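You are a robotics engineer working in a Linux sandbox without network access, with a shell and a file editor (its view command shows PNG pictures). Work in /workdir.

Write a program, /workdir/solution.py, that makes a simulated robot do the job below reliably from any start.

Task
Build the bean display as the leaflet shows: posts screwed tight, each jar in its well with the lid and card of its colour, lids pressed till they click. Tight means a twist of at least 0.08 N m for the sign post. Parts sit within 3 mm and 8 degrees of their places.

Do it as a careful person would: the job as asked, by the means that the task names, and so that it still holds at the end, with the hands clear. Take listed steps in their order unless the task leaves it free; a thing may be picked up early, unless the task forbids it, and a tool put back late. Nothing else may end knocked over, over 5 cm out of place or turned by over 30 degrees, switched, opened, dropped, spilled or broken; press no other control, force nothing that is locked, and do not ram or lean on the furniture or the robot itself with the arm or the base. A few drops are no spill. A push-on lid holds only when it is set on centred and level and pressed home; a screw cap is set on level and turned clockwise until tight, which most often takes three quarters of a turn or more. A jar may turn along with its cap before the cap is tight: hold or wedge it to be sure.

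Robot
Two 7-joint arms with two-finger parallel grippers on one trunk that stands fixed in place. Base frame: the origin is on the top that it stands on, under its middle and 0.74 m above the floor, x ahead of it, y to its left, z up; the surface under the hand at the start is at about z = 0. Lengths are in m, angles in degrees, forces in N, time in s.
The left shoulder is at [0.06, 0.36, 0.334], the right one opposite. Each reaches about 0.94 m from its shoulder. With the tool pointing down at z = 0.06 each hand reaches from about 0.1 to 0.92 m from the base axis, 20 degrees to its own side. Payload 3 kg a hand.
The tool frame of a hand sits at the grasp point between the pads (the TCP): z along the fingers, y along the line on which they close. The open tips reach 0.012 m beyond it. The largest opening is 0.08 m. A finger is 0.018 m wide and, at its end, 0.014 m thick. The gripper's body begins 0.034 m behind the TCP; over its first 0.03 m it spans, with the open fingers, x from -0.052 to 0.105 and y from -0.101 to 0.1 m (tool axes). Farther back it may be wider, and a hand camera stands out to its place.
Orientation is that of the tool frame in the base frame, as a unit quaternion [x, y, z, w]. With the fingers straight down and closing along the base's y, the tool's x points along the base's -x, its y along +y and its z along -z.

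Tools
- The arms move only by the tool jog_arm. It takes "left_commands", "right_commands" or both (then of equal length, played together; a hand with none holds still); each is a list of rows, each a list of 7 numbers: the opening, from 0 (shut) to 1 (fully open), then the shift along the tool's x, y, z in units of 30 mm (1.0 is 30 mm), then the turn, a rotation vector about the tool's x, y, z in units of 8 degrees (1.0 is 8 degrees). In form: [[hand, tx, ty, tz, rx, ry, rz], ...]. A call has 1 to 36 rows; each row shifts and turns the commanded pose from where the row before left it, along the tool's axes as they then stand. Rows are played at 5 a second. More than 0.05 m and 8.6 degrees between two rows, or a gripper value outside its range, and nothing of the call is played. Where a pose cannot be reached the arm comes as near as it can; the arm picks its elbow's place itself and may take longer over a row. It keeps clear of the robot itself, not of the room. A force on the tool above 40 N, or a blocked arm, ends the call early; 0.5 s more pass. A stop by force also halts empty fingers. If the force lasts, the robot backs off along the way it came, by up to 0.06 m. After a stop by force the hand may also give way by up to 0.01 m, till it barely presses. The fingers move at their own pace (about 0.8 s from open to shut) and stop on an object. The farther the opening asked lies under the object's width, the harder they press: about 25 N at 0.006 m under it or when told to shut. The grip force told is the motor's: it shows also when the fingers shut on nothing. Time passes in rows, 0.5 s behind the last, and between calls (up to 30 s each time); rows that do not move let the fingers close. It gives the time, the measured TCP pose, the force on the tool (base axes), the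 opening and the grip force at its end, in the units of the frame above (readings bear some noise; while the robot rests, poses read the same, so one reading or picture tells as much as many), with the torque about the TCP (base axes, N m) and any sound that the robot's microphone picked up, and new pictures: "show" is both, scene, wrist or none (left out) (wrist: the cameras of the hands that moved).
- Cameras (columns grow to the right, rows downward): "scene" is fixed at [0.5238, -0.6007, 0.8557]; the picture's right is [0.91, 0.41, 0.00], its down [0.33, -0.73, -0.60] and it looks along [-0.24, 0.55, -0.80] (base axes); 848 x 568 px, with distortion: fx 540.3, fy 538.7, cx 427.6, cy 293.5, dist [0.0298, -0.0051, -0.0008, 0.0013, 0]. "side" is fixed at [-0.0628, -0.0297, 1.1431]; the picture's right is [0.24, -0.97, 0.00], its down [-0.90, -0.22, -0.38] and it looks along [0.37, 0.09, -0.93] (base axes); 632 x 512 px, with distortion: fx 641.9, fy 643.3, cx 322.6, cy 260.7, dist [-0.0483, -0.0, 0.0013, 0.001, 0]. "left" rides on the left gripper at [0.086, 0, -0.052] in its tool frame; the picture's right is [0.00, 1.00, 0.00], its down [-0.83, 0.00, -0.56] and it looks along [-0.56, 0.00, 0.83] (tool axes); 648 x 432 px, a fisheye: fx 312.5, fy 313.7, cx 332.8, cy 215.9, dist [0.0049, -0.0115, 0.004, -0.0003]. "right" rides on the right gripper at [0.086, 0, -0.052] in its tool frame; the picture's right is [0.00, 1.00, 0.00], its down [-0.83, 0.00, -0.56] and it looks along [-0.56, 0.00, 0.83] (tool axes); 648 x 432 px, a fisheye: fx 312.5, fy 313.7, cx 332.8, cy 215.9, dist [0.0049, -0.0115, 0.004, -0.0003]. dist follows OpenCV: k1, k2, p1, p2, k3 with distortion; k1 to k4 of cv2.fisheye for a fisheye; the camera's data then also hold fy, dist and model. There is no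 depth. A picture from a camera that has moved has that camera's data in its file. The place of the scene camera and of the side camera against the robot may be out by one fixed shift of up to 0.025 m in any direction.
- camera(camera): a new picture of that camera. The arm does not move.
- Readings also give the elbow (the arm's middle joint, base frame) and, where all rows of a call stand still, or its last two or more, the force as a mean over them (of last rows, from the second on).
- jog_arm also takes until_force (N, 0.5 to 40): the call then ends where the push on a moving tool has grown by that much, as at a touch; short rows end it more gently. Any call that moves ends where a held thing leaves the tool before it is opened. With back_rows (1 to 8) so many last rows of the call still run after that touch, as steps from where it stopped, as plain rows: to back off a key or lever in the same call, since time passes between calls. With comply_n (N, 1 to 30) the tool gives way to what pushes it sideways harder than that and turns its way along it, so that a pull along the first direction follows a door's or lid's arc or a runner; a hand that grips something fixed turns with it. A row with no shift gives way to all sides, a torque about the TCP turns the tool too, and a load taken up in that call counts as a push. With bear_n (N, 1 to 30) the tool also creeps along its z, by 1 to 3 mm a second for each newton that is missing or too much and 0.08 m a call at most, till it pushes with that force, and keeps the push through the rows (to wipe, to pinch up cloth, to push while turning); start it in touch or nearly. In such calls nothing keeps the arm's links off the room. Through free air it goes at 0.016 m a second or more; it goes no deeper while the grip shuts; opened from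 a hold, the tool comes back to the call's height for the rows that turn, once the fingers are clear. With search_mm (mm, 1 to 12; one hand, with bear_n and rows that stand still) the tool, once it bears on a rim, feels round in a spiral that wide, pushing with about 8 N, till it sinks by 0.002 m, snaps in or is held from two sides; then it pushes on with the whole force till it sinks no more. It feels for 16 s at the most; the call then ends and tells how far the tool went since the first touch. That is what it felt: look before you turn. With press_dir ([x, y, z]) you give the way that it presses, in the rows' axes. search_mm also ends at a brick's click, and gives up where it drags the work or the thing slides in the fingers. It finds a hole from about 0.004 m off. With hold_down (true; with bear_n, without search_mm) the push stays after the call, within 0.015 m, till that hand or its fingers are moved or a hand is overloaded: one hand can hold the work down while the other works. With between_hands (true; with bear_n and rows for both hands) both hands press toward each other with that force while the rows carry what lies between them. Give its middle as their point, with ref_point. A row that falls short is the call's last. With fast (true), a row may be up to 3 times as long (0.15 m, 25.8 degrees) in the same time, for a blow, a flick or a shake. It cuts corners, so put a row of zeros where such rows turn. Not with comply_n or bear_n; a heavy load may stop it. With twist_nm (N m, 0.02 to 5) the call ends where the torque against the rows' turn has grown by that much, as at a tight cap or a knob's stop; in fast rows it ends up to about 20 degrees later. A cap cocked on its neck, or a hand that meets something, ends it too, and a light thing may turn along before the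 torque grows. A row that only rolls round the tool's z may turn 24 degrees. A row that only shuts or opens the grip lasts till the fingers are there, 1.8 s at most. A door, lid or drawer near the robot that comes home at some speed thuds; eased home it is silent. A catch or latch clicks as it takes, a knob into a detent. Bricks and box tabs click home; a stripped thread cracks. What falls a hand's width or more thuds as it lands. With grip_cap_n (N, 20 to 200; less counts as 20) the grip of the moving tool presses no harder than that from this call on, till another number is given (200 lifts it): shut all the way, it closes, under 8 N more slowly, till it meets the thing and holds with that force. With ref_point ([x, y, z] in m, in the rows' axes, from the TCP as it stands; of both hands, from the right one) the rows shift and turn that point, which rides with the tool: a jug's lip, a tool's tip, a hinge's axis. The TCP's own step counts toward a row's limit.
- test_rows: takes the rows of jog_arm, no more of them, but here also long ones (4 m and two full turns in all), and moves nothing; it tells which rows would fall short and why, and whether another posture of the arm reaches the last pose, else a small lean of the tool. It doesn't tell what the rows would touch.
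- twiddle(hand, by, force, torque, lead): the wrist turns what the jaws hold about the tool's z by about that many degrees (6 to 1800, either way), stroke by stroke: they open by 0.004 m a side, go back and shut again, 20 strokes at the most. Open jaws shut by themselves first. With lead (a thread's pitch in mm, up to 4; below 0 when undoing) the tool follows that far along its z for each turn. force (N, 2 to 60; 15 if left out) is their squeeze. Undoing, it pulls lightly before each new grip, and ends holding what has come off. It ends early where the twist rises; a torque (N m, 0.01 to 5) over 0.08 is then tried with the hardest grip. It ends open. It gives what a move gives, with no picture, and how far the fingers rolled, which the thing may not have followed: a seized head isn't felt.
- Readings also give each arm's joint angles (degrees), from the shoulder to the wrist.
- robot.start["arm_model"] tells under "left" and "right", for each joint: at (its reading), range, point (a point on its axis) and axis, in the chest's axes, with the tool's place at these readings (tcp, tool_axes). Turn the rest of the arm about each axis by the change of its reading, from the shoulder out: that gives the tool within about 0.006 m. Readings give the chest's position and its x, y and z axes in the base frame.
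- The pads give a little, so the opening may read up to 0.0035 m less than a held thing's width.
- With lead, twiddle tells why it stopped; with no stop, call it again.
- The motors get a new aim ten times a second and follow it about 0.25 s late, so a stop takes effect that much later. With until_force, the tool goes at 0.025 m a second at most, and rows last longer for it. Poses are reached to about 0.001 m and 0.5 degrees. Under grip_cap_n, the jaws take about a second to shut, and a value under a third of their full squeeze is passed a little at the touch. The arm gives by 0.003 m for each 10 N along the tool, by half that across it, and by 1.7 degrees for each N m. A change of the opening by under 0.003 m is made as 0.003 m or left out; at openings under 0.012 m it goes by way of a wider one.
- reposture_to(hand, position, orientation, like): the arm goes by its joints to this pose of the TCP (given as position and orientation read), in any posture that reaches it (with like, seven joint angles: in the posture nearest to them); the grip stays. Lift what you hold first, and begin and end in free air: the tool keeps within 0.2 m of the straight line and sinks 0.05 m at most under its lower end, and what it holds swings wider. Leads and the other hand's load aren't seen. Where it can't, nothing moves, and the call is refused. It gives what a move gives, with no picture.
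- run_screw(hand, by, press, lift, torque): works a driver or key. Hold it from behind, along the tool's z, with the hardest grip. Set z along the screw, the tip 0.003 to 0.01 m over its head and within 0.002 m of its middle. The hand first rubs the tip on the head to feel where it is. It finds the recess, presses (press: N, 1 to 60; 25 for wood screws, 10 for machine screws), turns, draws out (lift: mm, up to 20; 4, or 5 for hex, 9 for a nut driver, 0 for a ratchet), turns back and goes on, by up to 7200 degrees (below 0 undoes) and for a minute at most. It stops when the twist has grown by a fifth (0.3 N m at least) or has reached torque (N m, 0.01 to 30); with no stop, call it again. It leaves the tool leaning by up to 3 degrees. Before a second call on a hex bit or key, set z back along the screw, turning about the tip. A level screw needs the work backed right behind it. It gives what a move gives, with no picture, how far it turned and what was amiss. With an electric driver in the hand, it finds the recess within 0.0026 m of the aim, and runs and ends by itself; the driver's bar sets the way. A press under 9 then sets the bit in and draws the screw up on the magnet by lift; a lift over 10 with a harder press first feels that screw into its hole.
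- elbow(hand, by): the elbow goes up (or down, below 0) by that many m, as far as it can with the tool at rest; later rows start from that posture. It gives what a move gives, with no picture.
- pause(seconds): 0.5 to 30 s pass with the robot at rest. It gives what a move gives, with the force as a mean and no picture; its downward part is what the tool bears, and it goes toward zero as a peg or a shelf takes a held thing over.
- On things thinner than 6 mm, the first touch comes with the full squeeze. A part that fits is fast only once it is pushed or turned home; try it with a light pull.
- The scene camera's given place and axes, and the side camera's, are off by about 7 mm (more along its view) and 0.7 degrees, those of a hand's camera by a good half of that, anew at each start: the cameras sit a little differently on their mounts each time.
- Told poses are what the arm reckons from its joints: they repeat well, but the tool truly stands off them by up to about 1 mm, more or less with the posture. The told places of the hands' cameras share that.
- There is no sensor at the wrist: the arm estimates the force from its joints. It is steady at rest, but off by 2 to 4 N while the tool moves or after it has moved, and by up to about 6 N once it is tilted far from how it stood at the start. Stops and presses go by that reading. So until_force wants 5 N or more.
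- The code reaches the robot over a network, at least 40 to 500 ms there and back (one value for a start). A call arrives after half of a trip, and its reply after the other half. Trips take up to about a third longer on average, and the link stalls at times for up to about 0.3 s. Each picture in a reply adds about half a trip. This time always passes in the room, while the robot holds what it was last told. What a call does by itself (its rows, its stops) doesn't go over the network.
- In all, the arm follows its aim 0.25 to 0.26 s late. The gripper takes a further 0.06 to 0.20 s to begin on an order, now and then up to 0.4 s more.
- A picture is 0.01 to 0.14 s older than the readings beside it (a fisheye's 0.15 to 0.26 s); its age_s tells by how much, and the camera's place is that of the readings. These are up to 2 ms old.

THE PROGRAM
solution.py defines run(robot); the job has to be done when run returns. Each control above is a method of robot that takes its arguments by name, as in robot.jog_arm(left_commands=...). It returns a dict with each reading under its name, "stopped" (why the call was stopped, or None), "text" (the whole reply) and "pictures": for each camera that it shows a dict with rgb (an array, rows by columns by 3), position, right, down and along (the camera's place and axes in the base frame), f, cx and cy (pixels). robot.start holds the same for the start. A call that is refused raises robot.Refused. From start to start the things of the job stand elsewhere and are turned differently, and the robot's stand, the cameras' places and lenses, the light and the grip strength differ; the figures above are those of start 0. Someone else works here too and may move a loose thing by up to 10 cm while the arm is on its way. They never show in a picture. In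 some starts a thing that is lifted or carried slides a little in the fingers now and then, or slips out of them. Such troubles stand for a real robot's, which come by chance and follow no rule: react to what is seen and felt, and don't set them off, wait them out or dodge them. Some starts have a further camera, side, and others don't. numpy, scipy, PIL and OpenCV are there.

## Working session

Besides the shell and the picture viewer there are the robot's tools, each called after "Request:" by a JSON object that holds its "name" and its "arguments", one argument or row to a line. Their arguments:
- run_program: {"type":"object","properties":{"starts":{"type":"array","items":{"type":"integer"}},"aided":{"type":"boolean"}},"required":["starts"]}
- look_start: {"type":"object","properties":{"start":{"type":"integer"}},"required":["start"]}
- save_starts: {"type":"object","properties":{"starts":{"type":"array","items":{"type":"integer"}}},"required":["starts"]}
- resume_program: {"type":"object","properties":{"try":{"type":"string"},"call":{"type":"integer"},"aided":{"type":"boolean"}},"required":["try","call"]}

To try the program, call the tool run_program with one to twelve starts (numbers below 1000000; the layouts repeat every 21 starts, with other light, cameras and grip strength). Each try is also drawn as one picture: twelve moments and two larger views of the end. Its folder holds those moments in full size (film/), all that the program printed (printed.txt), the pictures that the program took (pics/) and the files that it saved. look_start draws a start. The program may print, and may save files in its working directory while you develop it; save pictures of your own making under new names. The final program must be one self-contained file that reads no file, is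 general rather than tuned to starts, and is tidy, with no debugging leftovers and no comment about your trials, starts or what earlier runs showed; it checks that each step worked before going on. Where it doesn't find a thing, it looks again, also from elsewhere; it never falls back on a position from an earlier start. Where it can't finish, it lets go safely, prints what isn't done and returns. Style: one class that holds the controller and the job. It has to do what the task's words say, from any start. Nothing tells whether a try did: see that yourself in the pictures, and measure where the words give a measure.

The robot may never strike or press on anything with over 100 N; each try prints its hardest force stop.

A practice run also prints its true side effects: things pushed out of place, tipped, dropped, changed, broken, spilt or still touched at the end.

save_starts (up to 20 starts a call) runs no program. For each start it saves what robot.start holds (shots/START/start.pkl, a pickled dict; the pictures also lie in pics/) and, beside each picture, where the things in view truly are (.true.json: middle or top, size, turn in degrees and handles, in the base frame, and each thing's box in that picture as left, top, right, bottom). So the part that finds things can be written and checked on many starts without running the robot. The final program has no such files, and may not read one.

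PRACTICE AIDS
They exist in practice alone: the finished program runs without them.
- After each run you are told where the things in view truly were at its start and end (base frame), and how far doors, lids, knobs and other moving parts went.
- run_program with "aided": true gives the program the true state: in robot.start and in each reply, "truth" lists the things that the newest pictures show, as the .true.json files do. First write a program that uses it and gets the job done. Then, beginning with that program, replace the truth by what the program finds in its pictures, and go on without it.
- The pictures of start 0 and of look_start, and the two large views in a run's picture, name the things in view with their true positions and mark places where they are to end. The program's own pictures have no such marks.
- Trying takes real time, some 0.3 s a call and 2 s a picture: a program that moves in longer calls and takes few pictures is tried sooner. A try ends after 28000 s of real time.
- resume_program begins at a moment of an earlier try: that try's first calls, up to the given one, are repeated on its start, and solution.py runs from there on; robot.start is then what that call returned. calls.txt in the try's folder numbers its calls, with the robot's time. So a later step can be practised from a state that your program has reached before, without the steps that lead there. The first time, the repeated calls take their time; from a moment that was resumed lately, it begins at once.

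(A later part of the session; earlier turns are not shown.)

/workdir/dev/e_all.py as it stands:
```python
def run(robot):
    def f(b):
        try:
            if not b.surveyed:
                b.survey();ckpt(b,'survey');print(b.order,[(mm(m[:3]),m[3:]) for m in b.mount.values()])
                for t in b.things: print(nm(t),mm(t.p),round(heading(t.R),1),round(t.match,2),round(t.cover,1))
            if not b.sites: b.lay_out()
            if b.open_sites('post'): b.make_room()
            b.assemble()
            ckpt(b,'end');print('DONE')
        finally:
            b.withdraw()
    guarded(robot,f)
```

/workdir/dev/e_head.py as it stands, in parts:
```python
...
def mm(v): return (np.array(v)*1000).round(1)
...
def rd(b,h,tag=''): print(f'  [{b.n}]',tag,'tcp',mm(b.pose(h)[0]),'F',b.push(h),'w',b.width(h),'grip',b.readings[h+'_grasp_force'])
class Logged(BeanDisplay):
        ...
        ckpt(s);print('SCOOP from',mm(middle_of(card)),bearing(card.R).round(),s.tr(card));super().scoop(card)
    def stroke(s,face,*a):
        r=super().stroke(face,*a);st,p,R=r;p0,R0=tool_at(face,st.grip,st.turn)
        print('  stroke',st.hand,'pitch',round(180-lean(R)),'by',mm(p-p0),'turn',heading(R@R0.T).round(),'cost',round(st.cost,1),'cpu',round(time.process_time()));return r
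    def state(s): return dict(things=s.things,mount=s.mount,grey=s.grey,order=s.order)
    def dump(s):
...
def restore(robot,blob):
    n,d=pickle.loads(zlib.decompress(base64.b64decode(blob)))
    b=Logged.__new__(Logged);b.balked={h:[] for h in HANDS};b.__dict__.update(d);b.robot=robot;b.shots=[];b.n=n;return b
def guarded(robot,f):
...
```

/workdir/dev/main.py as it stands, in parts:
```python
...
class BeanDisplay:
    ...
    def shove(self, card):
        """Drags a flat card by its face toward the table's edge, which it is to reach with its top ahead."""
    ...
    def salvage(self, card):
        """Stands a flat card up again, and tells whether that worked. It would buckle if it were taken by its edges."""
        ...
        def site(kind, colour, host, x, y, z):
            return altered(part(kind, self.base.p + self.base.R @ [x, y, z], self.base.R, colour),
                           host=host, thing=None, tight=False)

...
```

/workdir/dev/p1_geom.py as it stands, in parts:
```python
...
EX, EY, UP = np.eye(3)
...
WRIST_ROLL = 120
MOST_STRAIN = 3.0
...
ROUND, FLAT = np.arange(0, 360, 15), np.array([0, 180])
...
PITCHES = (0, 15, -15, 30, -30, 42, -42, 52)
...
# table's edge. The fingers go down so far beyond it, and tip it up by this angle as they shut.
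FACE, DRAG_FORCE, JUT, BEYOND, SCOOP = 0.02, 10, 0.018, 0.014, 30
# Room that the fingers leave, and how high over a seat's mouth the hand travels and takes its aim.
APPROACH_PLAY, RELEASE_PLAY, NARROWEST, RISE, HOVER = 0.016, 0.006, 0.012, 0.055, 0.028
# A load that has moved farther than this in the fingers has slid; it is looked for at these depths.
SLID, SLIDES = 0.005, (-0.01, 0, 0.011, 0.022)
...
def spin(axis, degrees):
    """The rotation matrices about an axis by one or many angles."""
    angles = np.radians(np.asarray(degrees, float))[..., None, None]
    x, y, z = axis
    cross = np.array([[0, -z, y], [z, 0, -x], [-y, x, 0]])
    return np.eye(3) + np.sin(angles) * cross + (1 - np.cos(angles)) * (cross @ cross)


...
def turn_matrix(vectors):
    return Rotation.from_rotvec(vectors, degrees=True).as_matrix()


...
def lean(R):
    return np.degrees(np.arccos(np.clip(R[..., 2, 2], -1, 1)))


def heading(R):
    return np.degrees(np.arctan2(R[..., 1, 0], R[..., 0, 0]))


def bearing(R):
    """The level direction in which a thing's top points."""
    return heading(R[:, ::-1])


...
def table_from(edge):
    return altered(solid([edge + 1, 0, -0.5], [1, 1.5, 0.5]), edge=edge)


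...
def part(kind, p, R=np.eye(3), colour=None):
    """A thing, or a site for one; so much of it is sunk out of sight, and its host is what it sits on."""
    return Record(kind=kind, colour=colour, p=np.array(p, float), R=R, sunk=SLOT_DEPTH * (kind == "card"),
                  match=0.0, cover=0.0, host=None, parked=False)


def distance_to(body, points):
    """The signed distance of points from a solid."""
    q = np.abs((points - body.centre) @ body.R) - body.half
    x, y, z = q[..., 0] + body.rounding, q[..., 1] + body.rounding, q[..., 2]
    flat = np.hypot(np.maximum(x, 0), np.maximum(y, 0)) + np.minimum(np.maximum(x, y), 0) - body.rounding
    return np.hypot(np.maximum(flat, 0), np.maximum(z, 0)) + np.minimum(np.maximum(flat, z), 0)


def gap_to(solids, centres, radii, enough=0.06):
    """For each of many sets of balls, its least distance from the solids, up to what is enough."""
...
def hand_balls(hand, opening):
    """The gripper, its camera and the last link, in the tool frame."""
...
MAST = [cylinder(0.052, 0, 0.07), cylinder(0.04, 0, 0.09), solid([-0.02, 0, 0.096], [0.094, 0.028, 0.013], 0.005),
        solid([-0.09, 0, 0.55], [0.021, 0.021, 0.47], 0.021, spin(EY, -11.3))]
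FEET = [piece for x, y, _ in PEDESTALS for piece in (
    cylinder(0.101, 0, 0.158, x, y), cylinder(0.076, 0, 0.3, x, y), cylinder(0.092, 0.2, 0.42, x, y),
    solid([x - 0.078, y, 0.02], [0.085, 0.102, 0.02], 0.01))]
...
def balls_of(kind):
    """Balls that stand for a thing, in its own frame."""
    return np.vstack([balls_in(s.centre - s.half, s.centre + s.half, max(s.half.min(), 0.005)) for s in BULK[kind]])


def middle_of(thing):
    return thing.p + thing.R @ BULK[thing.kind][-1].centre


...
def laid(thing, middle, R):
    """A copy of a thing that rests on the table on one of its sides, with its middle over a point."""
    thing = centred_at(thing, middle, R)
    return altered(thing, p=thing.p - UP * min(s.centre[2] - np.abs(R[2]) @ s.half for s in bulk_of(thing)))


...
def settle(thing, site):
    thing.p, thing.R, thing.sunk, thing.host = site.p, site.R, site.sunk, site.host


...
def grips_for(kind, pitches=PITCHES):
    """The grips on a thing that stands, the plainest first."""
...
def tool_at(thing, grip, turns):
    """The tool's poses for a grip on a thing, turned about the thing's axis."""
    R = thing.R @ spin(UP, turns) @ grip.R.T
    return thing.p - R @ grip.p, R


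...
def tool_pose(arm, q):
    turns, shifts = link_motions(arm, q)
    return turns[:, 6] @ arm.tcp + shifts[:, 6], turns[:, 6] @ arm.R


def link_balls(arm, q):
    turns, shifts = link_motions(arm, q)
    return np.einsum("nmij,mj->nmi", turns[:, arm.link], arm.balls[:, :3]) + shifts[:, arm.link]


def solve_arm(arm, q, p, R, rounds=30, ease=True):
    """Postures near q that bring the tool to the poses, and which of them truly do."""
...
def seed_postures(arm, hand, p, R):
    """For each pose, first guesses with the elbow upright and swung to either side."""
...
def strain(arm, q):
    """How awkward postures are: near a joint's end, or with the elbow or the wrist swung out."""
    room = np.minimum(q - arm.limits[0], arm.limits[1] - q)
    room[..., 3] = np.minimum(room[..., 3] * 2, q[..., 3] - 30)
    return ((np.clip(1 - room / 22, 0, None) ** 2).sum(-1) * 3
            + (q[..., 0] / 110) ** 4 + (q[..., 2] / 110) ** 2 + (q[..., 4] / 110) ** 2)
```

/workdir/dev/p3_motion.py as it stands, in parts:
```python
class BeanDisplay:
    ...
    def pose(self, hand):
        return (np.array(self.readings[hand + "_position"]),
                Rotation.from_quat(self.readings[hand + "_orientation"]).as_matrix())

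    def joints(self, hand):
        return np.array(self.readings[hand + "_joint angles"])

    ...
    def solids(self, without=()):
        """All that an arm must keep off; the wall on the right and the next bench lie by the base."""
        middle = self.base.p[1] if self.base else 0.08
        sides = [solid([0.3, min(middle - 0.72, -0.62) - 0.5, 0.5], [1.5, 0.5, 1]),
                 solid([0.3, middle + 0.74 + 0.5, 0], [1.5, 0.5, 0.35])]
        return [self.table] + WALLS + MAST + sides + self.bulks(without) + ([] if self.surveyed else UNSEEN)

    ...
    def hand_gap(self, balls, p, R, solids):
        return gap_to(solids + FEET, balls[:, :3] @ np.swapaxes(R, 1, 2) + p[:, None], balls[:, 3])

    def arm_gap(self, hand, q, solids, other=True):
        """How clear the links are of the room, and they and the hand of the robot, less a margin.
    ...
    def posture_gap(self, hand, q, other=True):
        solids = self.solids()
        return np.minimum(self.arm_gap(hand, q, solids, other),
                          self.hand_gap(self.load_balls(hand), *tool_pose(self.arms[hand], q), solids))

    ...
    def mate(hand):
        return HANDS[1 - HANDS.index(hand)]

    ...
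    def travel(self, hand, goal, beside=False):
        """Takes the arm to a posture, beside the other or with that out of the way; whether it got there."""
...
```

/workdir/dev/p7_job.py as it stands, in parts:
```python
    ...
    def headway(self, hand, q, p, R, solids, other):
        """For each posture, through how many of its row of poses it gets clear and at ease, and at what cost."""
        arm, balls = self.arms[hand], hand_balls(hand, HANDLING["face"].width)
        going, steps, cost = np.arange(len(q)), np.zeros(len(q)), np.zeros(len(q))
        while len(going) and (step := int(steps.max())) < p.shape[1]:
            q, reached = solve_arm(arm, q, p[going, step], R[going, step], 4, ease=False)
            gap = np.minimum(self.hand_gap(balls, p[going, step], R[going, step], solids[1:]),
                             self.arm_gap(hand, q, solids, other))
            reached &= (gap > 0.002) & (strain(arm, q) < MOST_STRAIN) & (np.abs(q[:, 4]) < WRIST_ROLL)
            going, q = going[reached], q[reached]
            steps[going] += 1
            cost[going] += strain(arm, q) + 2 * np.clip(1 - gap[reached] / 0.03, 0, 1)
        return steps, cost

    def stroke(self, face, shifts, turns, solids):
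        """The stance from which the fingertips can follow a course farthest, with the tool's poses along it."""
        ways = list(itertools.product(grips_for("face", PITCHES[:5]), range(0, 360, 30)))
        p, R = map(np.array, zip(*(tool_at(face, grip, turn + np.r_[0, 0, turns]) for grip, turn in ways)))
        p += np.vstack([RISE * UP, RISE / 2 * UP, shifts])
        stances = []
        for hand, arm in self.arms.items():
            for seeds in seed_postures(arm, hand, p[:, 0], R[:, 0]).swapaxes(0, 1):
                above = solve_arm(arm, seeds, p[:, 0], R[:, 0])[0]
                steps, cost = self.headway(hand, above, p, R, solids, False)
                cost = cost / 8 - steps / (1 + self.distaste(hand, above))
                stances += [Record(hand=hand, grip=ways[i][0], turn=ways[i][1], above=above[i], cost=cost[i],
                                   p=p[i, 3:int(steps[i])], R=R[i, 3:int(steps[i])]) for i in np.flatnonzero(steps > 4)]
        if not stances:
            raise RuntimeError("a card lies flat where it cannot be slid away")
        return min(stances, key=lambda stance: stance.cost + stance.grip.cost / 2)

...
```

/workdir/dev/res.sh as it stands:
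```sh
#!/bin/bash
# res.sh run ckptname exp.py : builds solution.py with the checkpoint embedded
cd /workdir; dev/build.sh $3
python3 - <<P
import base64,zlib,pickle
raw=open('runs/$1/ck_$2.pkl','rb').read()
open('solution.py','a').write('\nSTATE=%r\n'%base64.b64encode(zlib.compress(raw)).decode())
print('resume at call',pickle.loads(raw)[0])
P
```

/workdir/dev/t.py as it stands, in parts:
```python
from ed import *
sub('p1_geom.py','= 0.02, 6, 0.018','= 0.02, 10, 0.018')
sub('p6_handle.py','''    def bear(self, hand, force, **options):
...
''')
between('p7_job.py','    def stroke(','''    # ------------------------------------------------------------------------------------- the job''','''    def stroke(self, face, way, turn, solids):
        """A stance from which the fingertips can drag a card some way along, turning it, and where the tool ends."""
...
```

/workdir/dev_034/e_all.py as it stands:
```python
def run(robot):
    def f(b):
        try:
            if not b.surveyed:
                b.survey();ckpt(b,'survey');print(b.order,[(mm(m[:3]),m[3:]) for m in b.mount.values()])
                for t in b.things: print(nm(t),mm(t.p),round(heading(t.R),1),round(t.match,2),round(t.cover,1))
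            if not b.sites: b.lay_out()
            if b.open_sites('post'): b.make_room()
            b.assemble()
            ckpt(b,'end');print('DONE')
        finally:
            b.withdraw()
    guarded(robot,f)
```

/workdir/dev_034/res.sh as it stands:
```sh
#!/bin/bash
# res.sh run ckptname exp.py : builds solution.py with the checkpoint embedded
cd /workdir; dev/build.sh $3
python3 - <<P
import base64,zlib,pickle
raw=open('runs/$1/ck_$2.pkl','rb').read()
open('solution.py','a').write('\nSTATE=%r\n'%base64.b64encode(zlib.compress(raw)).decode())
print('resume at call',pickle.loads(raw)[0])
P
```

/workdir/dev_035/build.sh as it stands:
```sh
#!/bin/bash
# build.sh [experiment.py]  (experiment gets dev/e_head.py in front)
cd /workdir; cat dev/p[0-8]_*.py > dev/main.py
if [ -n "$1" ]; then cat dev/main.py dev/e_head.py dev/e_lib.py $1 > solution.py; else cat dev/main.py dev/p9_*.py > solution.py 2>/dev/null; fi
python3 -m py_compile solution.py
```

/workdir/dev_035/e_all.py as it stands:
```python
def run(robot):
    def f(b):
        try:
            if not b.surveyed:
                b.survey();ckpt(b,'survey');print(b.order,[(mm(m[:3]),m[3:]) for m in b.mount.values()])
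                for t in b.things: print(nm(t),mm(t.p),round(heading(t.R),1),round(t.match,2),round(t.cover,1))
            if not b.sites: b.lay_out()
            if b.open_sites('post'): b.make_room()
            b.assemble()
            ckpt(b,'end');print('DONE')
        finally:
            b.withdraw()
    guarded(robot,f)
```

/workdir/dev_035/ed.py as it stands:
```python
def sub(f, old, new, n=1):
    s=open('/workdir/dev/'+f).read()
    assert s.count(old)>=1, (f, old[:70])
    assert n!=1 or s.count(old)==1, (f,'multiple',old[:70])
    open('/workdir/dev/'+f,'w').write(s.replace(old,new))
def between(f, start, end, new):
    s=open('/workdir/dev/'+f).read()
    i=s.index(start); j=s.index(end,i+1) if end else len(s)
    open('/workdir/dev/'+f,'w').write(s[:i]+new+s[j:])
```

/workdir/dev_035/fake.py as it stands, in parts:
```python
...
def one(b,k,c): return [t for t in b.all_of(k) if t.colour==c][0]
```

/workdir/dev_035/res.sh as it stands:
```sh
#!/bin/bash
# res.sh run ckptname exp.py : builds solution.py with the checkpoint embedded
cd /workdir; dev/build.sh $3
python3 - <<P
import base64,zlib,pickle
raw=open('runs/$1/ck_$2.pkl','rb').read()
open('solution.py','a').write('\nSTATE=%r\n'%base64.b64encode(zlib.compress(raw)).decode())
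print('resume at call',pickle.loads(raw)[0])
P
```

```bash
cd /workdir && sed -i "s/b.balked={h:\[\] for h in HANDS};b.__dict__/b.balked={h:[] for h in HANDS};b.table=table_from(-.088);b.__dict__/" dev/e_head.py dev/e_lib.py && python3 - <<'E'
import re
for f in ('dev/e_head.py','dev/e_lib.py'):
    s=open(f).read()
    if 'def stroke' in s:
        a=s.index("    def stroke(s");b=s.index("    def state(s)")
        s=s[:a]+'''    def stroke(s,face,shifts,*a):
        st=super().stroke(face,shifts,*a);p,R=st.p[-1],st.R[-1];p0,R0=tool_at(face,st.grip,st.turn)
        print('  stroke',st.hand,'pitch',round(180-lean(R)),len(st.p),'of',len(shifts)-1,'by',mm(p-p0),'turn',heading(R@R0.T).round(),'cost',round(st.cost,1),st.above.round());return st
    def ease_off(s,hand):
        if sys._getframe(1).f_code.co_name=='shove': rd(s,hand,'rubbed')
        super().ease_off(hand)
'''+s[b:]
        open(f,'w').write(s)
E
ls runs/044_start104/ | grep ck_ | tr '\n' ' '; dev/res.sh 044_start104 449 dev/e_all.py
```

```text
ck_127.pkl ck_157.pkl ck_198.pkl ck_227.pkl ck_257.pkl ck_299.pkl ck_330.pkl ck_365.pkl ck_395.pkl ck_427.pkl ck_449.pkl ck_474.pkl ck_53.pkl ck_87.pkl ck_survey.pkl resume at call 449
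```

Request:
{"name": "resume_program", "arguments": {
  "try": "044_start104",
  "call": 449,
  "aided": true
}}

```text
start 104: the program ran to its end; ended at 1742 s after 267 calls; force stops 2, the hardest at 40 N; side effects: none; picture: runs/045_start104/film.png
truly, at the start (base frame, m): house blend jar middle [0.113, 0.159, 0.031], turned 83.0 degrees; house blend card middle [0.25, -0.345, 0.028], turned -96.0 degrees; highland coffee jar middle [0.306, 0.513, 0.031], turned -30.0 degrees; highland coffee card middle [0.258, -0.265, 0.028], turned -96.0 degrees; filter coffee jar middle [0.183, 0.292, 0.031], turned -20.0 degrees; filter coffee card middle [0.306, -0.35, 0.028], turned -96.0 degrees; valley coffee jar middle [0.263, 0.42, 0.031], turned 37.0 degrees; valley coffee card middle [0.314, -0.271, 0.028], turned -96.0 degrees; brass finial middle [0.405, 0.183, 0.013], turned -33.0 degrees; brass finial middle [0.427, -0.077, 0.013], turned -3.0 degrees; header sign middle [0.358, 0.03, 0.023], turned -90.0 degrees; jar lid middle [0.035, -0.202, 0.008], turned 139.0 degrees; jar lid middle [0.433, 0.089, 0.008], turned -132.0 degrees; jar lid middle [0.564, -0.309, 0.008], turned 176.0 degrees; jar lid middle [0.397, -0.234, 0.008], turned 130.0 degrees; sign post middle [0.377, 0.334, 0.09], turned -111.0 degrees
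truly, at the end (base frame, m): house blend jar middle [0.259, 0.155, 0.045], turned 99.0 degrees; house blend card middle [0.207, 0.157, 0.037], turned 90.0 degrees; highland coffee jar middle [0.258, 0.071, 0.045], turned -81.0 degrees; highland coffee card middle [-0.024, -0.151, 0.002], turned -90.0 degrees; filter coffee jar middle [0.258, -0.012, 0.045], turned 85.0 degrees; filter coffee card middle [0.208, -0.012, 0.037], turned 90.0 degrees; valley coffee jar middle [0.259, -0.095, 0.045], turned -158.0 degrees; valley coffee card middle [0.208, -0.096, 0.037], turned 90.0 degrees; brass finial middle [0.405, 0.183, 0.013], turned -33.0 degrees; brass finial middle [0.427, -0.077, 0.013], turned -3.0 degrees; header sign middle [0.358, 0.03, 0.023], turned -90.0 degrees; jar lid middle [0.259, 0.155, 0.074], turned 4.0 degrees; jar lid middle [0.258, 0.071, 0.074], turned -117.0 degrees; jar lid middle [0.258, -0.012, 0.074], turned -124.0 degrees; jar lid middle [0.259, -0.095, 0.074], turned 176.0 degrees; sign post middle [0.299, -0.135, 0.1], turned -143.0 degrees
RuntimeError: no way was found to seat each card
38 pics; 716 calls; cpu 168 clock 1741.8 MB 155
```

```bash
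cd /workdir && awk '/SHOVE/{p=1} p' runs/045_start104/log.txt | grep -v "^      #" | cut -c1-175 | sed 's/-- ckpt//;s/(the readings are from after the stop)//' | uniq | head -60
```

```text
 511 SHOVE from [ 220.1 -185.4    2. ] -2.0 tilt 0.0 TRUE[-0.1  0.4 -0. ]
  stroke left pitch 0 5 of 50 by [-37.1 -34.8   0. ] turn 0.0 cost -6.8 [  35.   35.   37.  121.  -37.   36. -171.]
  [526] rubbed tcp [ 180.7 -220.8   16. ] F [ 3.8 -0.6  8.7] w 0.0163 grip 0.0
 530 SHOVE from [ 183.3 -220.1    2. ] -3.0 tilt 0.0 TRUE[ 0.7  0.1 -0. ]
  stroke left pitch 0 32 of 46 by [-90.3  69.9   0. ] turn -169.0 cost -29.2 [ 41.  38.  37. 116. -37.  38.  12.]
  [553] rubbed tcp [  90.5 -150.3   16.1] F [ 1.   0.9 10.2] w 0.0163 grip 0.0
   [554] SHORT left by [ 0.5  0.  -3.1] [-0.   -0.    0.13] at [  90.5 -150.    16.1] q [  29.7   49.4   51.   126.7  -68.1   39.5 -128. ] | []
 557 SHOVE from [  85.9 -148.4    2. ] -171.0 tilt 0.0 TRUE[ 0.1 -0.6 -0. ]
  stroke left pitch 15 11 of 16 by [-78.8  -2.1   0. ] turn -9.0 cost -11.3 [  42.   28.   35.  137.  -67.   12. -133.]
  [569] rubbed tcp [  11.2 -149.3   17.9] F [ 4.4 -1.4  7.4] w 0.0163 grip 0.0
 573 SHOVE from [   7.9 -149.7    2. ] 179.0 tilt 0.0 TRUE[ 0.1 -0.3 -0. ]
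  stroke right pitch 30 5 of 11 by [-30.9  -0.3   0. ] turn 1.0 cost -5.8 [ 76.  -4.  20. 171.  28.  42.  10.]
  [591] rubbed tcp [ -19.9 -149.7   18.9] F [ 5.1 -0.7 12.1] w 0.0159 grip 0.3
 595 SHOVE from [ -23.8 -151.1    2. ] -180.0 tilt 0.0 TRUE[-0.2  0.1 -0. ]
  stroke right pitch 15 8 of 8 by [-59.2  11.    0. ] turn -0.0 cost -7.5 [ 47. -64.  97. 170.  78.  71. -56.]
   [605] jog_arm right stopped in row 1 (right hand): FORCE [ -21.3 -150.2   18. ] [-0.7 -1.8 10.7]
  [605] rubbed tcp [ -21.3 -150.2   18. ] F [-0.7 -1.8 10.7] w 0.0159 grip 0.0
 609 SHOVE from [ -24.1 -150.1    2. ] 179.0 tilt 0.0 TRUE[ 0.1 -0.9 -0. ]
  stroke left pitch 30 3 of 8 by [-8.9  0.1  0. ] turn 1.0 cost -4.4 [ 65.  42.  41. 108. -35.  74.   5.]
   TRAVEL FAILED left () [ 65.  42.  41. 108. -35.  74.   5.] from [ -1. -20.   1.  70.   0.  85.  -0.] mate [-19. -35.  -0.  95.  -1.  85.   1.]
 615 SHOVE from [ -24.1 -150.1    2. ] 179.0 tilt 0.0 TRUE[ 0.1 -0.9 -0. ]
  stroke right pitch 30 2 of 8 by [1.1 0.1 0. ] turn 1.0 cost -3.2 [ 86.  -3.  17. 170.  33.  41.  12.]
   [625] jog_arm right stopped in row 5 (right hand): the force on the tool passed its limit at 40 N  [ -20.  -150.    19.2] [-3.2  0.1 -
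  [626] rubbed tcp [ -20.  -150.    19.2] F [-3.1  0.2  0.6] w 0.0159 grip 0.1
 630 SHOVE from [ -23.6 -151.3    2. ] -180.0 tilt 0.0 TRUE[-0.4  0.3 -0. ]
  stroke right pitch 30 2 of 8 by [0.6 1.3 0. ] turn -0.0 cost -3.2 [ 84.  -4.  18. 170.  33.  41.  12.]
   [637] jog_arm right stopped in row 1 (right hand): FORCE [ -19.5 -149.7   18.9] [-0.7 -0.1  6.2]
  [637] rubbed tcp [ -19.5 -149.7   18.9] F [-0.7 -0.1  6.2] w 0.0155 grip 0.0
 641 SHOVE from [ -23.8 -151.4    2. ] 180.0 tilt 0.0 TRUE[-0.2 -0.6 -0. ]
  stroke left pitch 30 3 of 8 by [-9.2  1.4  0. ] turn 0.0 cost 0.8 [ 65.  42.  41. 108. -35.  75.   5.]
   TRAVEL FAILED left () [ 65.  42.  41. 108. -35.  75.   5.] from [ -1. -35.   1.  95.   1.  85.  -0.] mate [-19. -35.  -0.  95.  -0.  85.   0.]
 647 SHOVE from [ -23.8 -151.4    2. ] 180.0 tilt 0.0 TRUE[-0.2 -0.6 -0. ]
  stroke right pitch 30 2 of 8 by [0.8 1.4 0. ] turn 0.0 cost 1.0 [ 84.  -4.  18. 170.  33.  41.  12.]
  [657] rubbed tcp [ -20.7 -150.7   18.8] F [-2.5 -2.3  8.6] w 0.0159 grip 0.2
 661 SHOVE from [ -23.6 -151.8    2. ] -180.0 tilt 0.0 TRUE[-0.4 -0.2 -0. ]
  stroke right pitch 30 2 of 8 by [0.6 1.8 0. ] turn -0.0 cost 1.0 [ 84.  -4.  19. 171.  33.  41.  12.]
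   [668] jog_arm right stopped in row 1 (right hand): FORCE [ -19.8 -150.5   19. ] [-1.8 -2.1  3.8]
  [668] rubbed tcp [ -19.8 -150.5   19. ] F [-1.8 -2.1  3.8] w 0.0159 grip 0.0
 672 SHOVE from [ -23.6 -151.     2. ] -180.0 tilt 0.0 TRUE[-0.4  0.  -0. ]
  stroke left pitch 30 3 of 8 by [-9.4  1.   0. ] turn -0.0 cost 1.2 [ 65.  42.  41. 108. -35.  74.   5.]
   TRAVEL FAILED left () [ 65.  42.  41. 108. -35.  74.   5.] from [ -1. -35.   1.  95.   1.  85.  -0.] mate [-19. -35.  -0.  95.  -0.  85.   0.]
 677 SHOVE from [ -23.6 -151.     2. ] -180.0 tilt 0.0 TRUE[-0.4  0.  -0. ]
  stroke left pitch 30 3 of 8 by [-9.4  1.   0. ] turn -0.0 cost 1.3 [ 65.  42.  41. 108. -35.  74.   5.]
   TRAVEL FAILED left () [ 65.  42.  41. 108. -35.  74.   5.] from [ -1. -35.   1.  95.   1.  85.  -0.] mate [-19. -35.  -0.  95.  -0.  85.   0.]
 678 SHOVE from [ -23.6 -151.     2. ] -180.0 tilt 0.0 TRUE[-0.4  0.  -0. ]
  stroke right pitch 30 2 of 8 by [0.6 1.  0. ] turn -0.0 cost 1.4 [ 85.  -4.  18. 170.  33.  41.  12.]
   [687] jog_arm right stopped in row 3 (right hand): the force on the tool passed its limit at 40 N  [ -19.8 -150.6   19.1] [-1.1 -0.2 -
  [688] rubbed tcp [ -19.8 -150.5   19. ] F [-1.1 -0.1 -0.7] w 0.0159 grip 0.0
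 692 SHOVE from [ -24.  -151.5    2. ] -180.0 tilt 0.0 TRUE[ 0.  -0.5 -0. ]
  stroke right pitch 30 2 of 8 by [1.  1.5 0. ] turn -0.0 cost 1.4 [ 84.  -4.  19. 170.  33.  41.  12.]
   [699] jog_arm right stopped in row 1 (right hand): FORCE [ -20.3 -150.    19. ] [-0.8  0.9  2.8]
  [699] rubbed tcp [ -20.3 -150.    19. ] F [-0.8  0.9  2.8] w 0.0159 grip 0.1
 703 SHOVE from [ -23.3 -151.7    2. ] -180.0 tilt 0.0 TRUE[-0.7 -0.3 -0. ]
  stroke right pitch 30 2 of 8 by [0.3 1.7 0. ] turn -0.0 cost 1.5 [ 84.  -4.  19. 171.  33.  41.  12.]
   [710] jog_arm right stopped in row 1 (right hand): FORCE [ -19.7 -150.5   19.2] [ 0.  -0.8  5.3]
  [710] rubbed tcp [ -19.7 -150.5   19.2] F [ 0.  -0.8  5.3] w 0.0159 grip 0.1
Traceback (most recent call last):
  File "solution.py", line 2315, in guarded
    try: f(b)
         ~^^^
```

```bash
cd /workdir && python3 - <<'E'
import sys;sys.path.insert(0,'dev')
from ed import *
sub('p7_job.py','grips_for("face", PITCHES[:5]), range(0, 360, 30)','grips_for("face", DRAG_PITCHES), ROUND')
sub('p7_job.py','''            reached &= (gap > 0.002) & (strain(arm, q) < MOST_STRAIN) & (np.abs(q[:, 4]) < WRIST_ROLL)
''','''            reached &= (gap > 0.002) & (strain(arm, q) < MOST_STRAIN) & (q[:, 3] < DRAG_ELBOW)
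''')
sub('p1_geom.py','''FACE, DRAG_FORCE, JUT, BEYOND, SCOOP = 0.02, 10, 0.018, 0.014, 30
''','''FACE, DRAG_FORCE, JUT, BEYOND, SCOOP = 0.02, 10, 0.018, 0.014, 30
# The pitches at which only the fingertips touch the table; an arm that is folded farther does not press evenly.
DRAG_PITCHES, DRAG_ELBOW = (0, 22, -22, 35, 46), 160
''')
E
dev/build.sh; python3 dev/ksim.py
```

```text
['l22 13/40>[9, -16]@73(1s)', 'l22 14/28>[9, -16]@172(1s)', 'l22 12/15>[-1, -15]@-180(1s)', 'l22 4/9>[-4, -15]@180(1s)', 'l35 6/7>[-8, -15]@-180(1s)', 'l35 3/3>[-8, -14]@180(1s)', 'SCOOP right [100, 25, 44, 143, -42, 85, -89]']
[ 0.22 -0.19  0.  ] -1.979572451845979
['l0 5/50>[18, -22]@-2(1s)', 'l0 32/46>[9, -15]@-172(1s)', 'l22 15/15>[-4, -15]@180(1s)', 'l35 6/6>[-8, -14]@180(1s)', 'SCOOP right [100, 25, 44, 143, -42, 85, -89]']
```

```bash
cd /workdir && dev/res.sh 045_start104 557 dev/e_all.py; head -3 runs/045_start104/calls.txt | cut -c1-100; wc -l runs/045_start104/calls.txt
```

```text
resume at call 557
1 1.1 s jog_arm
2 2.1 s jog_arm
3 4.5 s reposture_to
716 runs/045_start104/calls.txt
```

Request:
{"name": "resume_program", "arguments": {
  "try": "045_start104",
  "call": 557,
  "aided": true
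}}

```text
start 104: the program ran to its end; ended at 2040 s after 360 calls; force stops 0; side effects: none; picture: runs/046_start104/film.png
truly, at the start (base frame, m): house blend jar middle [0.113, 0.159, 0.031], turned 83.0 degrees; house blend card middle [0.25, -0.345, 0.028], turned -96.0 degrees; highland coffee jar middle [0.306, 0.513, 0.031], turned -30.0 degrees; highland coffee card middle [0.258, -0.265, 0.028], turned -96.0 degrees; filter coffee jar middle [0.183, 0.292, 0.031], turned -20.0 degrees; filter coffee card middle [0.306, -0.35, 0.028], turned -96.0 degrees; valley coffee jar middle [0.263, 0.42, 0.031], turned 37.0 degrees; valley coffee card middle [0.314, -0.271, 0.028], turned -96.0 degrees; brass finial middle [0.405, 0.183, 0.013], turned -33.0 degrees; brass finial middle [0.427, -0.077, 0.013], turned -3.0 degrees; header sign middle [0.358, 0.03, 0.023], turned -90.0 degrees; jar lid middle [0.035, -0.202, 0.008], turned 139.0 degrees; jar lid middle [0.433, 0.089, 0.008], turned -132.0 degrees; jar lid middle [0.564, -0.309, 0.008], turned 176.0 degrees; jar lid middle [0.397, -0.234, 0.008], turned 130.0 degrees; sign post middle [0.377, 0.334, 0.09], turned -111.0 degrees
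truly, at the end (base frame, m): house blend jar middle [0.259, 0.155, 0.045], turned 99.0 degrees; house blend card middle [0.207, 0.157, 0.037], turned 90.0 degrees; highland coffee jar middle [0.258, 0.071, 0.045], turned -81.0 degrees; highland coffee card middle [-0.073, -0.15, 0.002], turned 90.0 degrees; filter coffee jar middle [0.258, -0.012, 0.045], turned 85.0 degrees; filter coffee card middle [0.207, -0.012, 0.037], turned 90.0 degrees; valley coffee jar middle [0.259, -0.095, 0.045], turned -158.0 degrees; valley coffee card middle [0.208, -0.098, 0.043], turned 90.0 degrees; brass finial middle [0.405, 0.183, 0.013], turned -33.0 degrees; brass finial middle [0.427, -0.077, 0.013], turned -3.0 degrees; header sign middle [0.358, 0.03, 0.023], turned -90.0 degrees; jar lid middle [0.259, 0.155, 0.074], turned 4.0 degrees; jar lid middle [0.258, 0.071, 0.074], turned -117.0 degrees; jar lid middle [0.258, -0.012, 0.074], turned -124.0 degrees; jar lid middle [0.259, -0.095, 0.074], turned 176.0 degrees; sign post middle [0.299, -0.135, 0.1], turned -143.0 degrees
RuntimeError: no way was found to seat each card
63 pics; 917 calls; cpu 106 clock 2039.8 MB 139
```

```bash
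cd /workdir && grep -v "^      #" runs/046_start104/log.txt | cut -c1-150 | sed 's/-- ckpt//;s/(the readings are from after the stop)//' | grep -v "SHORT" | uniq | head -44
```

```text
 557 SHOVE from [  85.9 -148.4    2. ] -171.0 tilt 0.0 None
  stroke left pitch 22 14 of 16 by [-108.8   -2.1    0. ] turn -9.0 cost -13.5 [  47.   28.   25.  136.  -78.   -1. -138.]
   RELOCATE green card
   FOUND [-49.  -20.2  -0. ] lean 90.0 0.0
 574 SHOVE from [  82.1 -160.5    2. ] 11.0 tilt 0.0 TRUE[-0.1 -0.5 -0. ]
  stroke left pitch 22 12 of 35 by [0.8 1.1 0. ] turn 84.0 cost -11.6 [  82.   34.   -9.  116. -125.  -24.  -94.]
  [593] rubbed tcp [  79.3 -160.7   18.5] F [ 1.6  0.9 10.2] w 0.0163 grip 0.0
   RELOCATE green card
   FOUND [-5.  -1.9  0. ] lean 90.0 0.0
 612 SHOVE from [  82.5 -160.9    2. ] 73.0 tilt 0.0 TRUE[-0.5 -0.1 -0. ]
  stroke left pitch 22 12 of 27 by [-1.6  3.7  0. ] turn 84.0 cost -11.5 [  82.   34.   -8.  114. -126.  -25.  -93.]
  [627] rubbed tcp [  80.5 -160.4   18.5] F [ 3.2 -1.2 10.1] w 0.0163 grip 0.2
 631 SHOVE from [  77.3 -159.5    2. ] 156.0 tilt 0.0 TRUE[ 0.7 -0.5 -0. ]
  stroke left pitch 22 11 of 17 by [-60.   10.7   0. ] turn 24.0 cost -10.5 [  82.   34.   -9.  116. -125.  -24.  -94.]
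  [644] rubbed tcp [  20.4 -150.1   18.5] F [ 6.5  0.  12. ] w 0.0163 grip 0.1
 648 SHOVE from [  15.4 -148.     2. ] 173.0 tilt 0.0 TRUE[ 0.6 -0.  -0. ]
  stroke left pitch 22 6 of 12 by [-38.4  -1.7   0. ] turn 7.0 cost -6.9 [ 79.  25.  11. 126.  21.  43.  42.]
  [664] rubbed tcp [ -18.8 -151.2   18.5] F [ 5.2 -1.3 11. ] w 0.0163 grip 0.1
 668 SHOVE from [ -23.2 -147.     2. ] 178.0 tilt 0.0 TRUE[-0.8  0.  -0. ]
  stroke left pitch 22 7 of 8 by [-49.8  -2.9   0. ] turn 2.0 cost -6.3 [  90.   34.   -6.  116. -127.  -25.  -97.]
  [688] rubbed tcp [ -68.7 -150.2   18.4] F [ 7.   0.2 11.8] w 0.0163 grip 0.1
 692 SHOVE from [ -73.1 -149.2    2. ] 180.0 tilt 0.0 TRUE[ 0.1 -0.8 -0. ]
  stroke left pitch 35 3 of 3 by [-9.9  9.2  0. ] turn 0.0 cost -5.1 [ 68.  48.  42. 100. -28.  82.  19.]
   TRAVEL FAILED left () [ 68.  48.  42. 100. -28.  82.  19.] from [ 100.   34.  -10.  115. -125.  -24.  -90.] mate [ 59. -20.   0.  70.   0.  85.  -0
 695 SHOVE from [ -73.1 -149.2    2. ] 180.0 tilt 0.0 TRUE[ 0.1 -0.8 -0. ]
  stroke right pitch 46 3 of 3 by [-9.9  9.2  0. ] turn 0.0 cost -4.4 [ 85.  13.  51. 158. -44.  63.  -3.]
  [713] rubbed tcp [ -80.1 -140.6   18.8] F [2.4 0.1 9.9] w 0.0159 grip 0.1
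   RELOCATE green card
   FOUND [10. -9. -0.] lean 90.0 0.0
 727 SHOVE from [ -73.3 -150.4    2. ] 180.0 tilt 0.0 TRUE[ 0.3  0.4 -0. ]
  stroke right pitch 46 3 of 3 by [-9.7 10.3  0. ] turn 0.0 cost -4.4 [ 85.  13.  51. 158. -44.  63.  -3.]
  [736] rubbed tcp [ -79.8 -140.4   18.9] F [-1.5  1.8 11.1] w 0.0159 grip 0.1
   RELOCATE green card
   FOUND [ 9.6 -9.6  0. ] lean 90.0 0.0
 750 SHOVE from [ -73.2 -150.4    2. ] -180.0 tilt 0.0 TRUE[ 0.2  0.4 -0. ]
  stroke right pitch 46 3 of 3 by [-9.8 10.3  0. ] turn -0.0 cost -4.4 [ 85.  13.  51. 158. -44.  63.  -3.]
  [759] rubbed tcp [ -79.6 -140.5   18.7] F [ 0.9 -0.3  5.4] w 0.0159 grip 0.0
   RELOCATE green card
   FOUND [ 9.4 -9.3  0. ] lean 90.0 0.0
 773 SHOVE from [ -73.3 -150.2    2. ] -180.0 tilt 0.0 TRUE[ 0.3  0.2 -0. ]
  stroke right pitch 46 3 of 3 by [-9.7 10.2  0. ] turn -0.0 cost -4.4 [ 85.  13.  51. 158. -44.  63.  -3.]
  [782] rubbed tcp [ -80.1 -139.6   18.7] F [1.3 0.3 7.3] w 0.0159 grip 0.2
   RELOCATE green card
   FOUND [ 10.1 -10.3   0. ] lean 90.0 0.0
```

```bash
cd /workdir && cat > dev/t.py <<'E'
from fake import *
b=state('044_start104','474');b.table=table_from(-.138);c=one(b,'card','green');S=b.solids([c])
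ways=list(itertools.product(grips_for("face",(0,15,-15,28,-28)),ROUND))
for hand,arm in b.arms.items():
  print(hand)
  for y in (-.09,-.12,-.15,-.18,-.21):
    row=[]
    for x in np.arange(0.02,-.15,-.02):
        f=part('face',[x,y,.004]);p,R=map(np.array,zip(*(tool_at(f,g,t) for g,t in ways)))
        hg=b.hand_gap(hand_balls(hand,.016),p,R,S[1:]);best=(-1,999)
        for s in seed_postures(arm,hand,p,R).swapaxes(0,1):
            q,ok=solve_arm(arm,s,p,R);g=np.minimum(hg,b.arm_gap(hand,q,S,False));ok&=(strain(arm,q)<3)&(g>.002)
            if ok.any(): best=(max(best[0],g[ok].max()),min(best[1],q[ok,3].min()))
        row.append(f'{best[0]*1000:3.0f}/{best[1]:3.0f}' if best[0]>0 else '   -   ')
    print(y,*row)
E
python3 dev/t.py
```

```text
left
-0.09  15/122   5/123    -       -       -       -       -       -     10/125
-0.12  16/123  11/115   9/123   7/114   7/116   5/115   3/117  12/133   8/124
-0.15  14/119  15/116  10/108  13/107   8/106  16/104  14/104  15/102  20/100
-0.18  37/110  32/110  25/110  14/110  18/102  21/ 97  21/ 95  20/ 94  25/ 92
-0.21  25/108  28/108  24/112  21/112  20/108  22/ 95  20/ 87  16/ 85  15/ 83
right
-0.09  17/157  17/157  20/158  24/161  32/160  33/158  34/154  36/150  41/147
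-0.12  29/154  27/155  28/158  26/157  29/159  34/159  40/157  47/151  52/145
-0.15  29/153  29/154  26/154  28/151  32/151  36/151  44/153  48/154  52/151
-0.18  29/155  23/155  30/155  32/155  36/157  40/158  47/156  52/155  52/155
-0.21    -      5/167  15/157  20/157  27/158  31/159  35/157  41/156  52/154
```

```bash
cd /workdir && python3 - <<'E'
import sys;sys.path.insert(0,'dev')
from ed import *
sub('p1_geom.py','''# The pitches at which only the fingertips touch the table; an arm that is folded farther does not press evenly.
DRAG_PITCHES, DRAG_ELBOW = (0, 22, -22, 35, 46), 160''','''# The pitches at which the fingertips have a purchase on it; an arm that is folded farther does not press evenly.
DRAG_PITCHES, DRAG_ELBOW = (0, 15, -15, 28, -28), 160''')
E
dev/build.sh; cat > dev/ksim.py <<'E'
from fake import *
def kinematic(b):
    def setq(h,q):
        p,R=tool_pose(b.arms[h],q[None]);b.readings.update({h+'_position':p[0],h+'_orientation':Rotation.from_matrix(R[0]).as_quat(),h+'_joint angles':q})
    def call(control,**a):
        if control=='reposture_to': setq(a['hand'],np.array(a['like']))
        else:
            h='left' if 'left_commands' in a else 'right';p,R=b.pose(h)
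            for r in np.array(a[h+'_commands']):
                p,R=p+R@r[1:4]*.03,R@turn_matrix(r[4:]*8);b.readings[h+'_width']=max(r[0]*.08,.0034)
                if r[1:].any(): setq(h,solve_arm(b.arms[h],b.joints(h)[None],p[None],R[None],4,ease=False)[0][0])
        return {'stopped':None}
    b.call=call;b.look=lambda h:None
    def conf(v,t): t.match=1;return True
    b.confirms=conf
def kin(b,card):
    kinematic(b);log=[];stroke,shove,travel=b.stroke,b.shove,b.travel
    class Done(Exception): pass
    def k(*a):
        st=stroke(*a);log.append(f'{st.hand[0]}{180-lean(st.R[0]):.0f}');return st
    def s(c): shove(c);log[-1]+=f'>{",".join(map(str,(middle_of(card)[:2]*100).round().astype(int)))}@{bearing(card.R):.0f}'
    def tv(*a):
        r=travel(*a)
        if not r: log.append('X')
        return r
    def take(c,st): log.append('SCOOP '+st.hand[0]);raise Done
    b.stroke,b.shove,b.travel,b.take=k,s,tv,take
    try: b.salvage(card);log.append('NO END')
    except Done: pass
    except RuntimeError as e: log.append('FAIL')
    return log
if __name__=='__main__':
    import re
    rng=np.random.default_rng(int(sys.argv[1]))
    for n in sys.argv[2:]:
        run=f'044_start{n}';ck,col=re.findall(r'ckpt (\d+) == (\w+) card',open(f'/workdir/runs/{run}/log.txt').read())[-1]
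        b=state(run,ck);b.table=table_from(-.088 if b.base.p[0]>.235 else -.138);c=one(b,'card',col);site=[s for s in b.sites if s.kind=='card' and s.colour==col][0]
        while True:
            u=rng.random();t=laid(c,c.p*u+site.p*(1-u)+rng.normal(0,.04,3),spin(UP,rng.uniform(0,360))@spin(EY,90));B=balls_of('card')
            if gap_to(b.solids([c])[1:]+FEET,(B[:,:3]@t.R.T+t.p)[None],B[:,3])[0]>0: break
        settle(c,t);t0=time.time();m=(middle_of(c)[:2]*100).round();L=kin(b,c)
        print(n,m,*(L if 'SCOOP' not in L[-1] else [len(L)-1,'strokes',sum(l[0]=='X' for l in L),'X',L[-1]])[-9:],f'{time.time()-t0:.0f}s',flush=True)
E
(python3 dev/ksim.py 0 95 96 97 98 99 100 > /tmp/k0 & python3 dev/ksim.py 1 101 102 103 104 105 > /tmp/k1; wait; cat /tmp/k0 /tmp/k1)
```

```text
Still running in the background as job /tmp/bash_jobs.1000/f8270d112045 (pid 13026).
```

```bash
cat /tmp/k0 /tmp/k1
```

```text
101 [ 21. -24.] l28>-7,-15@-180 l28>-7,-15@-180 l28>-7,-15@-180 l28>-7,-15@-180 l28>-7,-15@-180 l28>-7,-15@-180 l28>-7,-15@-180 l28>-7,-15@-180 NO END 66s
102 [ 27. -30.] r15>26,-31@-180 l28>25,-32@-180 l15>24,-33@-180 r15>24,-35@-180 FAIL 9s
103 [ 16. -15.] 5 strokes 2 X SCOOP r 156s
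104 [ 40. -23.] r15>20,-52@-180 r15>20,-52@-180 r15>20,-52@-180 r15>20,-52@-180 r15>20,-52@-180 r15>20,-52@-180 r15>20,-52@-180 r15>20,-52@-180 NO END 50s
105 [ 40. -15.] l15>7,58@180 l15>7,58@180 l15>7,58@180 l15>7,58@180 l15>7,58@180 l15>7,58@180 l15>7,58@180 l15>7,58@180 NO END 31s
```

```bash
kill -- -$(cat /tmp/bash_jobs.1000/f8270d112045/pid); cd /workdir && cat > dev/t.py <<'E'
from ksim import *
import re,cProfile,pstats
run='044_start101';ck,col=re.findall(r'ckpt (\d+) == (\w+) card',open(f'/workdir/runs/{run}/log.txt').read())[-1]
b=state(run,ck);b.table=table_from(-.088);c=one(b,'card',col);settle(c,laid(c,np.array([-.07,-.15,0]),spin(UP,180)@spin(EY,90)))
kinematic(b)
hw=b.headway;st=b.stroke
def h(hand,q,p,R,S,other):
    r=hw(hand,q,p,R,S,other)
    if other: print('  headway',r,len(p[0]),q.round(),b.arm_gap(hand,q,S,False),b.arm_gap(hand,q,S,True),strain(b.arms[hand],q),b.joints(b.mate(hand)))
    return r
def s(*a):
    r=st(*a);print(r.hand,r.above.round(),r.cost,len(r.p));return r
b.headway=h;b.stroke=s
for i in range(3): b.shove(c);print(middle_of(c)*1000)
E
timeout 300 python3 dev/t.py
```

```text
left [ 60.  45.  46. 108. -26.  70.  30.] -4.762788511832758 3
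[ -70. -150.    2.]
left [  41.   47.   56.  124.  -19.   43. -103.] -3.8028202601267758 2
[ -70. -150.    2.]
left [  78.   38.   11.  112. -133.  -25.   74.] -2.6941119425650233 2
  headway (array([2.]), array([7.3])) 2 [[  73.   46.   16.  110. -132.  -20.   68.]] [0.03] [0.03] [2.1] [ 40. -20.   0.  70.   0.  85.   0.]
[ -73.   -150.26    2.  ]
```

```bash
cd /workdir && cat > dev/t.py <<'E'
from ksim import *
b=state('044_start104','474');b.table=table_from(-.088);c=one(b,'card','green');S=b.solids([c]);arm=b.arms['left'];print(arm.limits)
for q in ([60,45,46,108,-26,70,30],[41,47,56,124,-19,43,-103],[78,38,11,112,-133,-25,74],[79,25,11,126,21,43,42]):
    q=np.array([q],float);L=link_balls(arm,q)[0];d=distance_to(MAST[3],L)-arm.balls[:,3];i=d.argmin()
    print(q[0],'near',L[i],'pole x',round(-.2*(L[i,2]-.1),2),'gap',d[i].round(3),'q1-20..',[round(b.posture_gap('left',q-[k,0,0,0,0,0,0],False)[0],3) for k in (0,3,6,12,20)],'q2',[round(b.posture_gap('left',q-[0,k,0,0,0,0,0],False)[0],3) for k in (3,6,12,20)])
ways=list(itertools.product(grips_for("face",DRAG_PITCHES),ROUND));hand='right';arm=b.arms[hand]
for x in (.06,0,-.04,-.08):
    f=part('face',[x,-.15,.004]);p,R=map(np.array,zip(*(tool_at(f,g,t) for g,t in ways)));hg=b.hand_gap(hand_balls(hand,.016),p,R,S[1:]);o=[]
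    for s in seed_postures(arm,hand,p,R).swapaxes(0,1):
        q,ok=solve_arm(arm,s,p,R);g=np.minimum(hg,b.arm_gap(hand,q,S,False));ok&=(strain(arm,q)<3)&(g>.002)&(q[:,3]<160);o+=list(q[ok])
    o=np.array(o);print(x,len(o),*[(v.round().astype(int).tolist(),strain(arm,v).round(1).item()) for v in o[np.argsort(strain(arm,o))[:2]]])
E
timeout 300 python3 dev/t.py | sed 's/np.float64//g'
```

```text
[[-164.  -99. -164.    6. -164.  -33. -209.]
 [ 164.   99.  164.  174.  164.  179.  119.]]
[ 60.  45.  46. 108. -26.  70.  30.] near [ 0.   -0.06  0.42] pole x -0.06 gap 0.026 q1-20.. [(0.008), (-0.021), (-0.046), (-0.068), (-0.018)] q2 [(0.007), (0.007), (0.005), (-0.011)]
[  41.   47.   56.  124.  -19.   43. -103.] near [ 0.   -0.07  0.35] pole x -0.05 gap 0.018 q1-20.. [(0.009), (0.005), (0.008), (-0.016), (0.002)] q2 [(0.008), (0.007), (0.009), (0.002)]
[  78.   38.   11.  112. -133.  -25.   74.] near [ 0.01 -0.11  0.24] pole x -0.03 gap 0.043 q1-20.. [(0.016), (0.023), (0.018), (0.027), (0.003)] q2 [(0.03), (0.023), (0.017), (0.007)]
[ 79.  25.  11. 126.  21.  43.  42.] near [ 0.02 -0.05  0.45] pole x -0.07 gap 0.035 q1-20.. [(0.008), (-0.001), (-0.002), (0.019), (0.01)] q2 [(0.009), (0.002), (-0.006), (-0.008)]
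0.06 10 ([61, 25, -2, 159, -121, -13, -15], 1.3) ([60, 25, -1, 159, -123, -13, -194], 1.7)
0 4 ([95, 19, -5, 160, -136, -2, -194], 2.4) ([101, 27, -20, 156, -121, -21, -23], 2.5)
-0.04 7 ([81, 25, 3, 159, -116, -12, -10], 1.4) ([81, 25, 3, 159, -116, -12, -190], 1.5)
-0.08 22 ([69, 21, 44, 160, -29, 37, 23], 0.4) ([69, 21, 44, 160, -29, 37, -157], 0.4)
```

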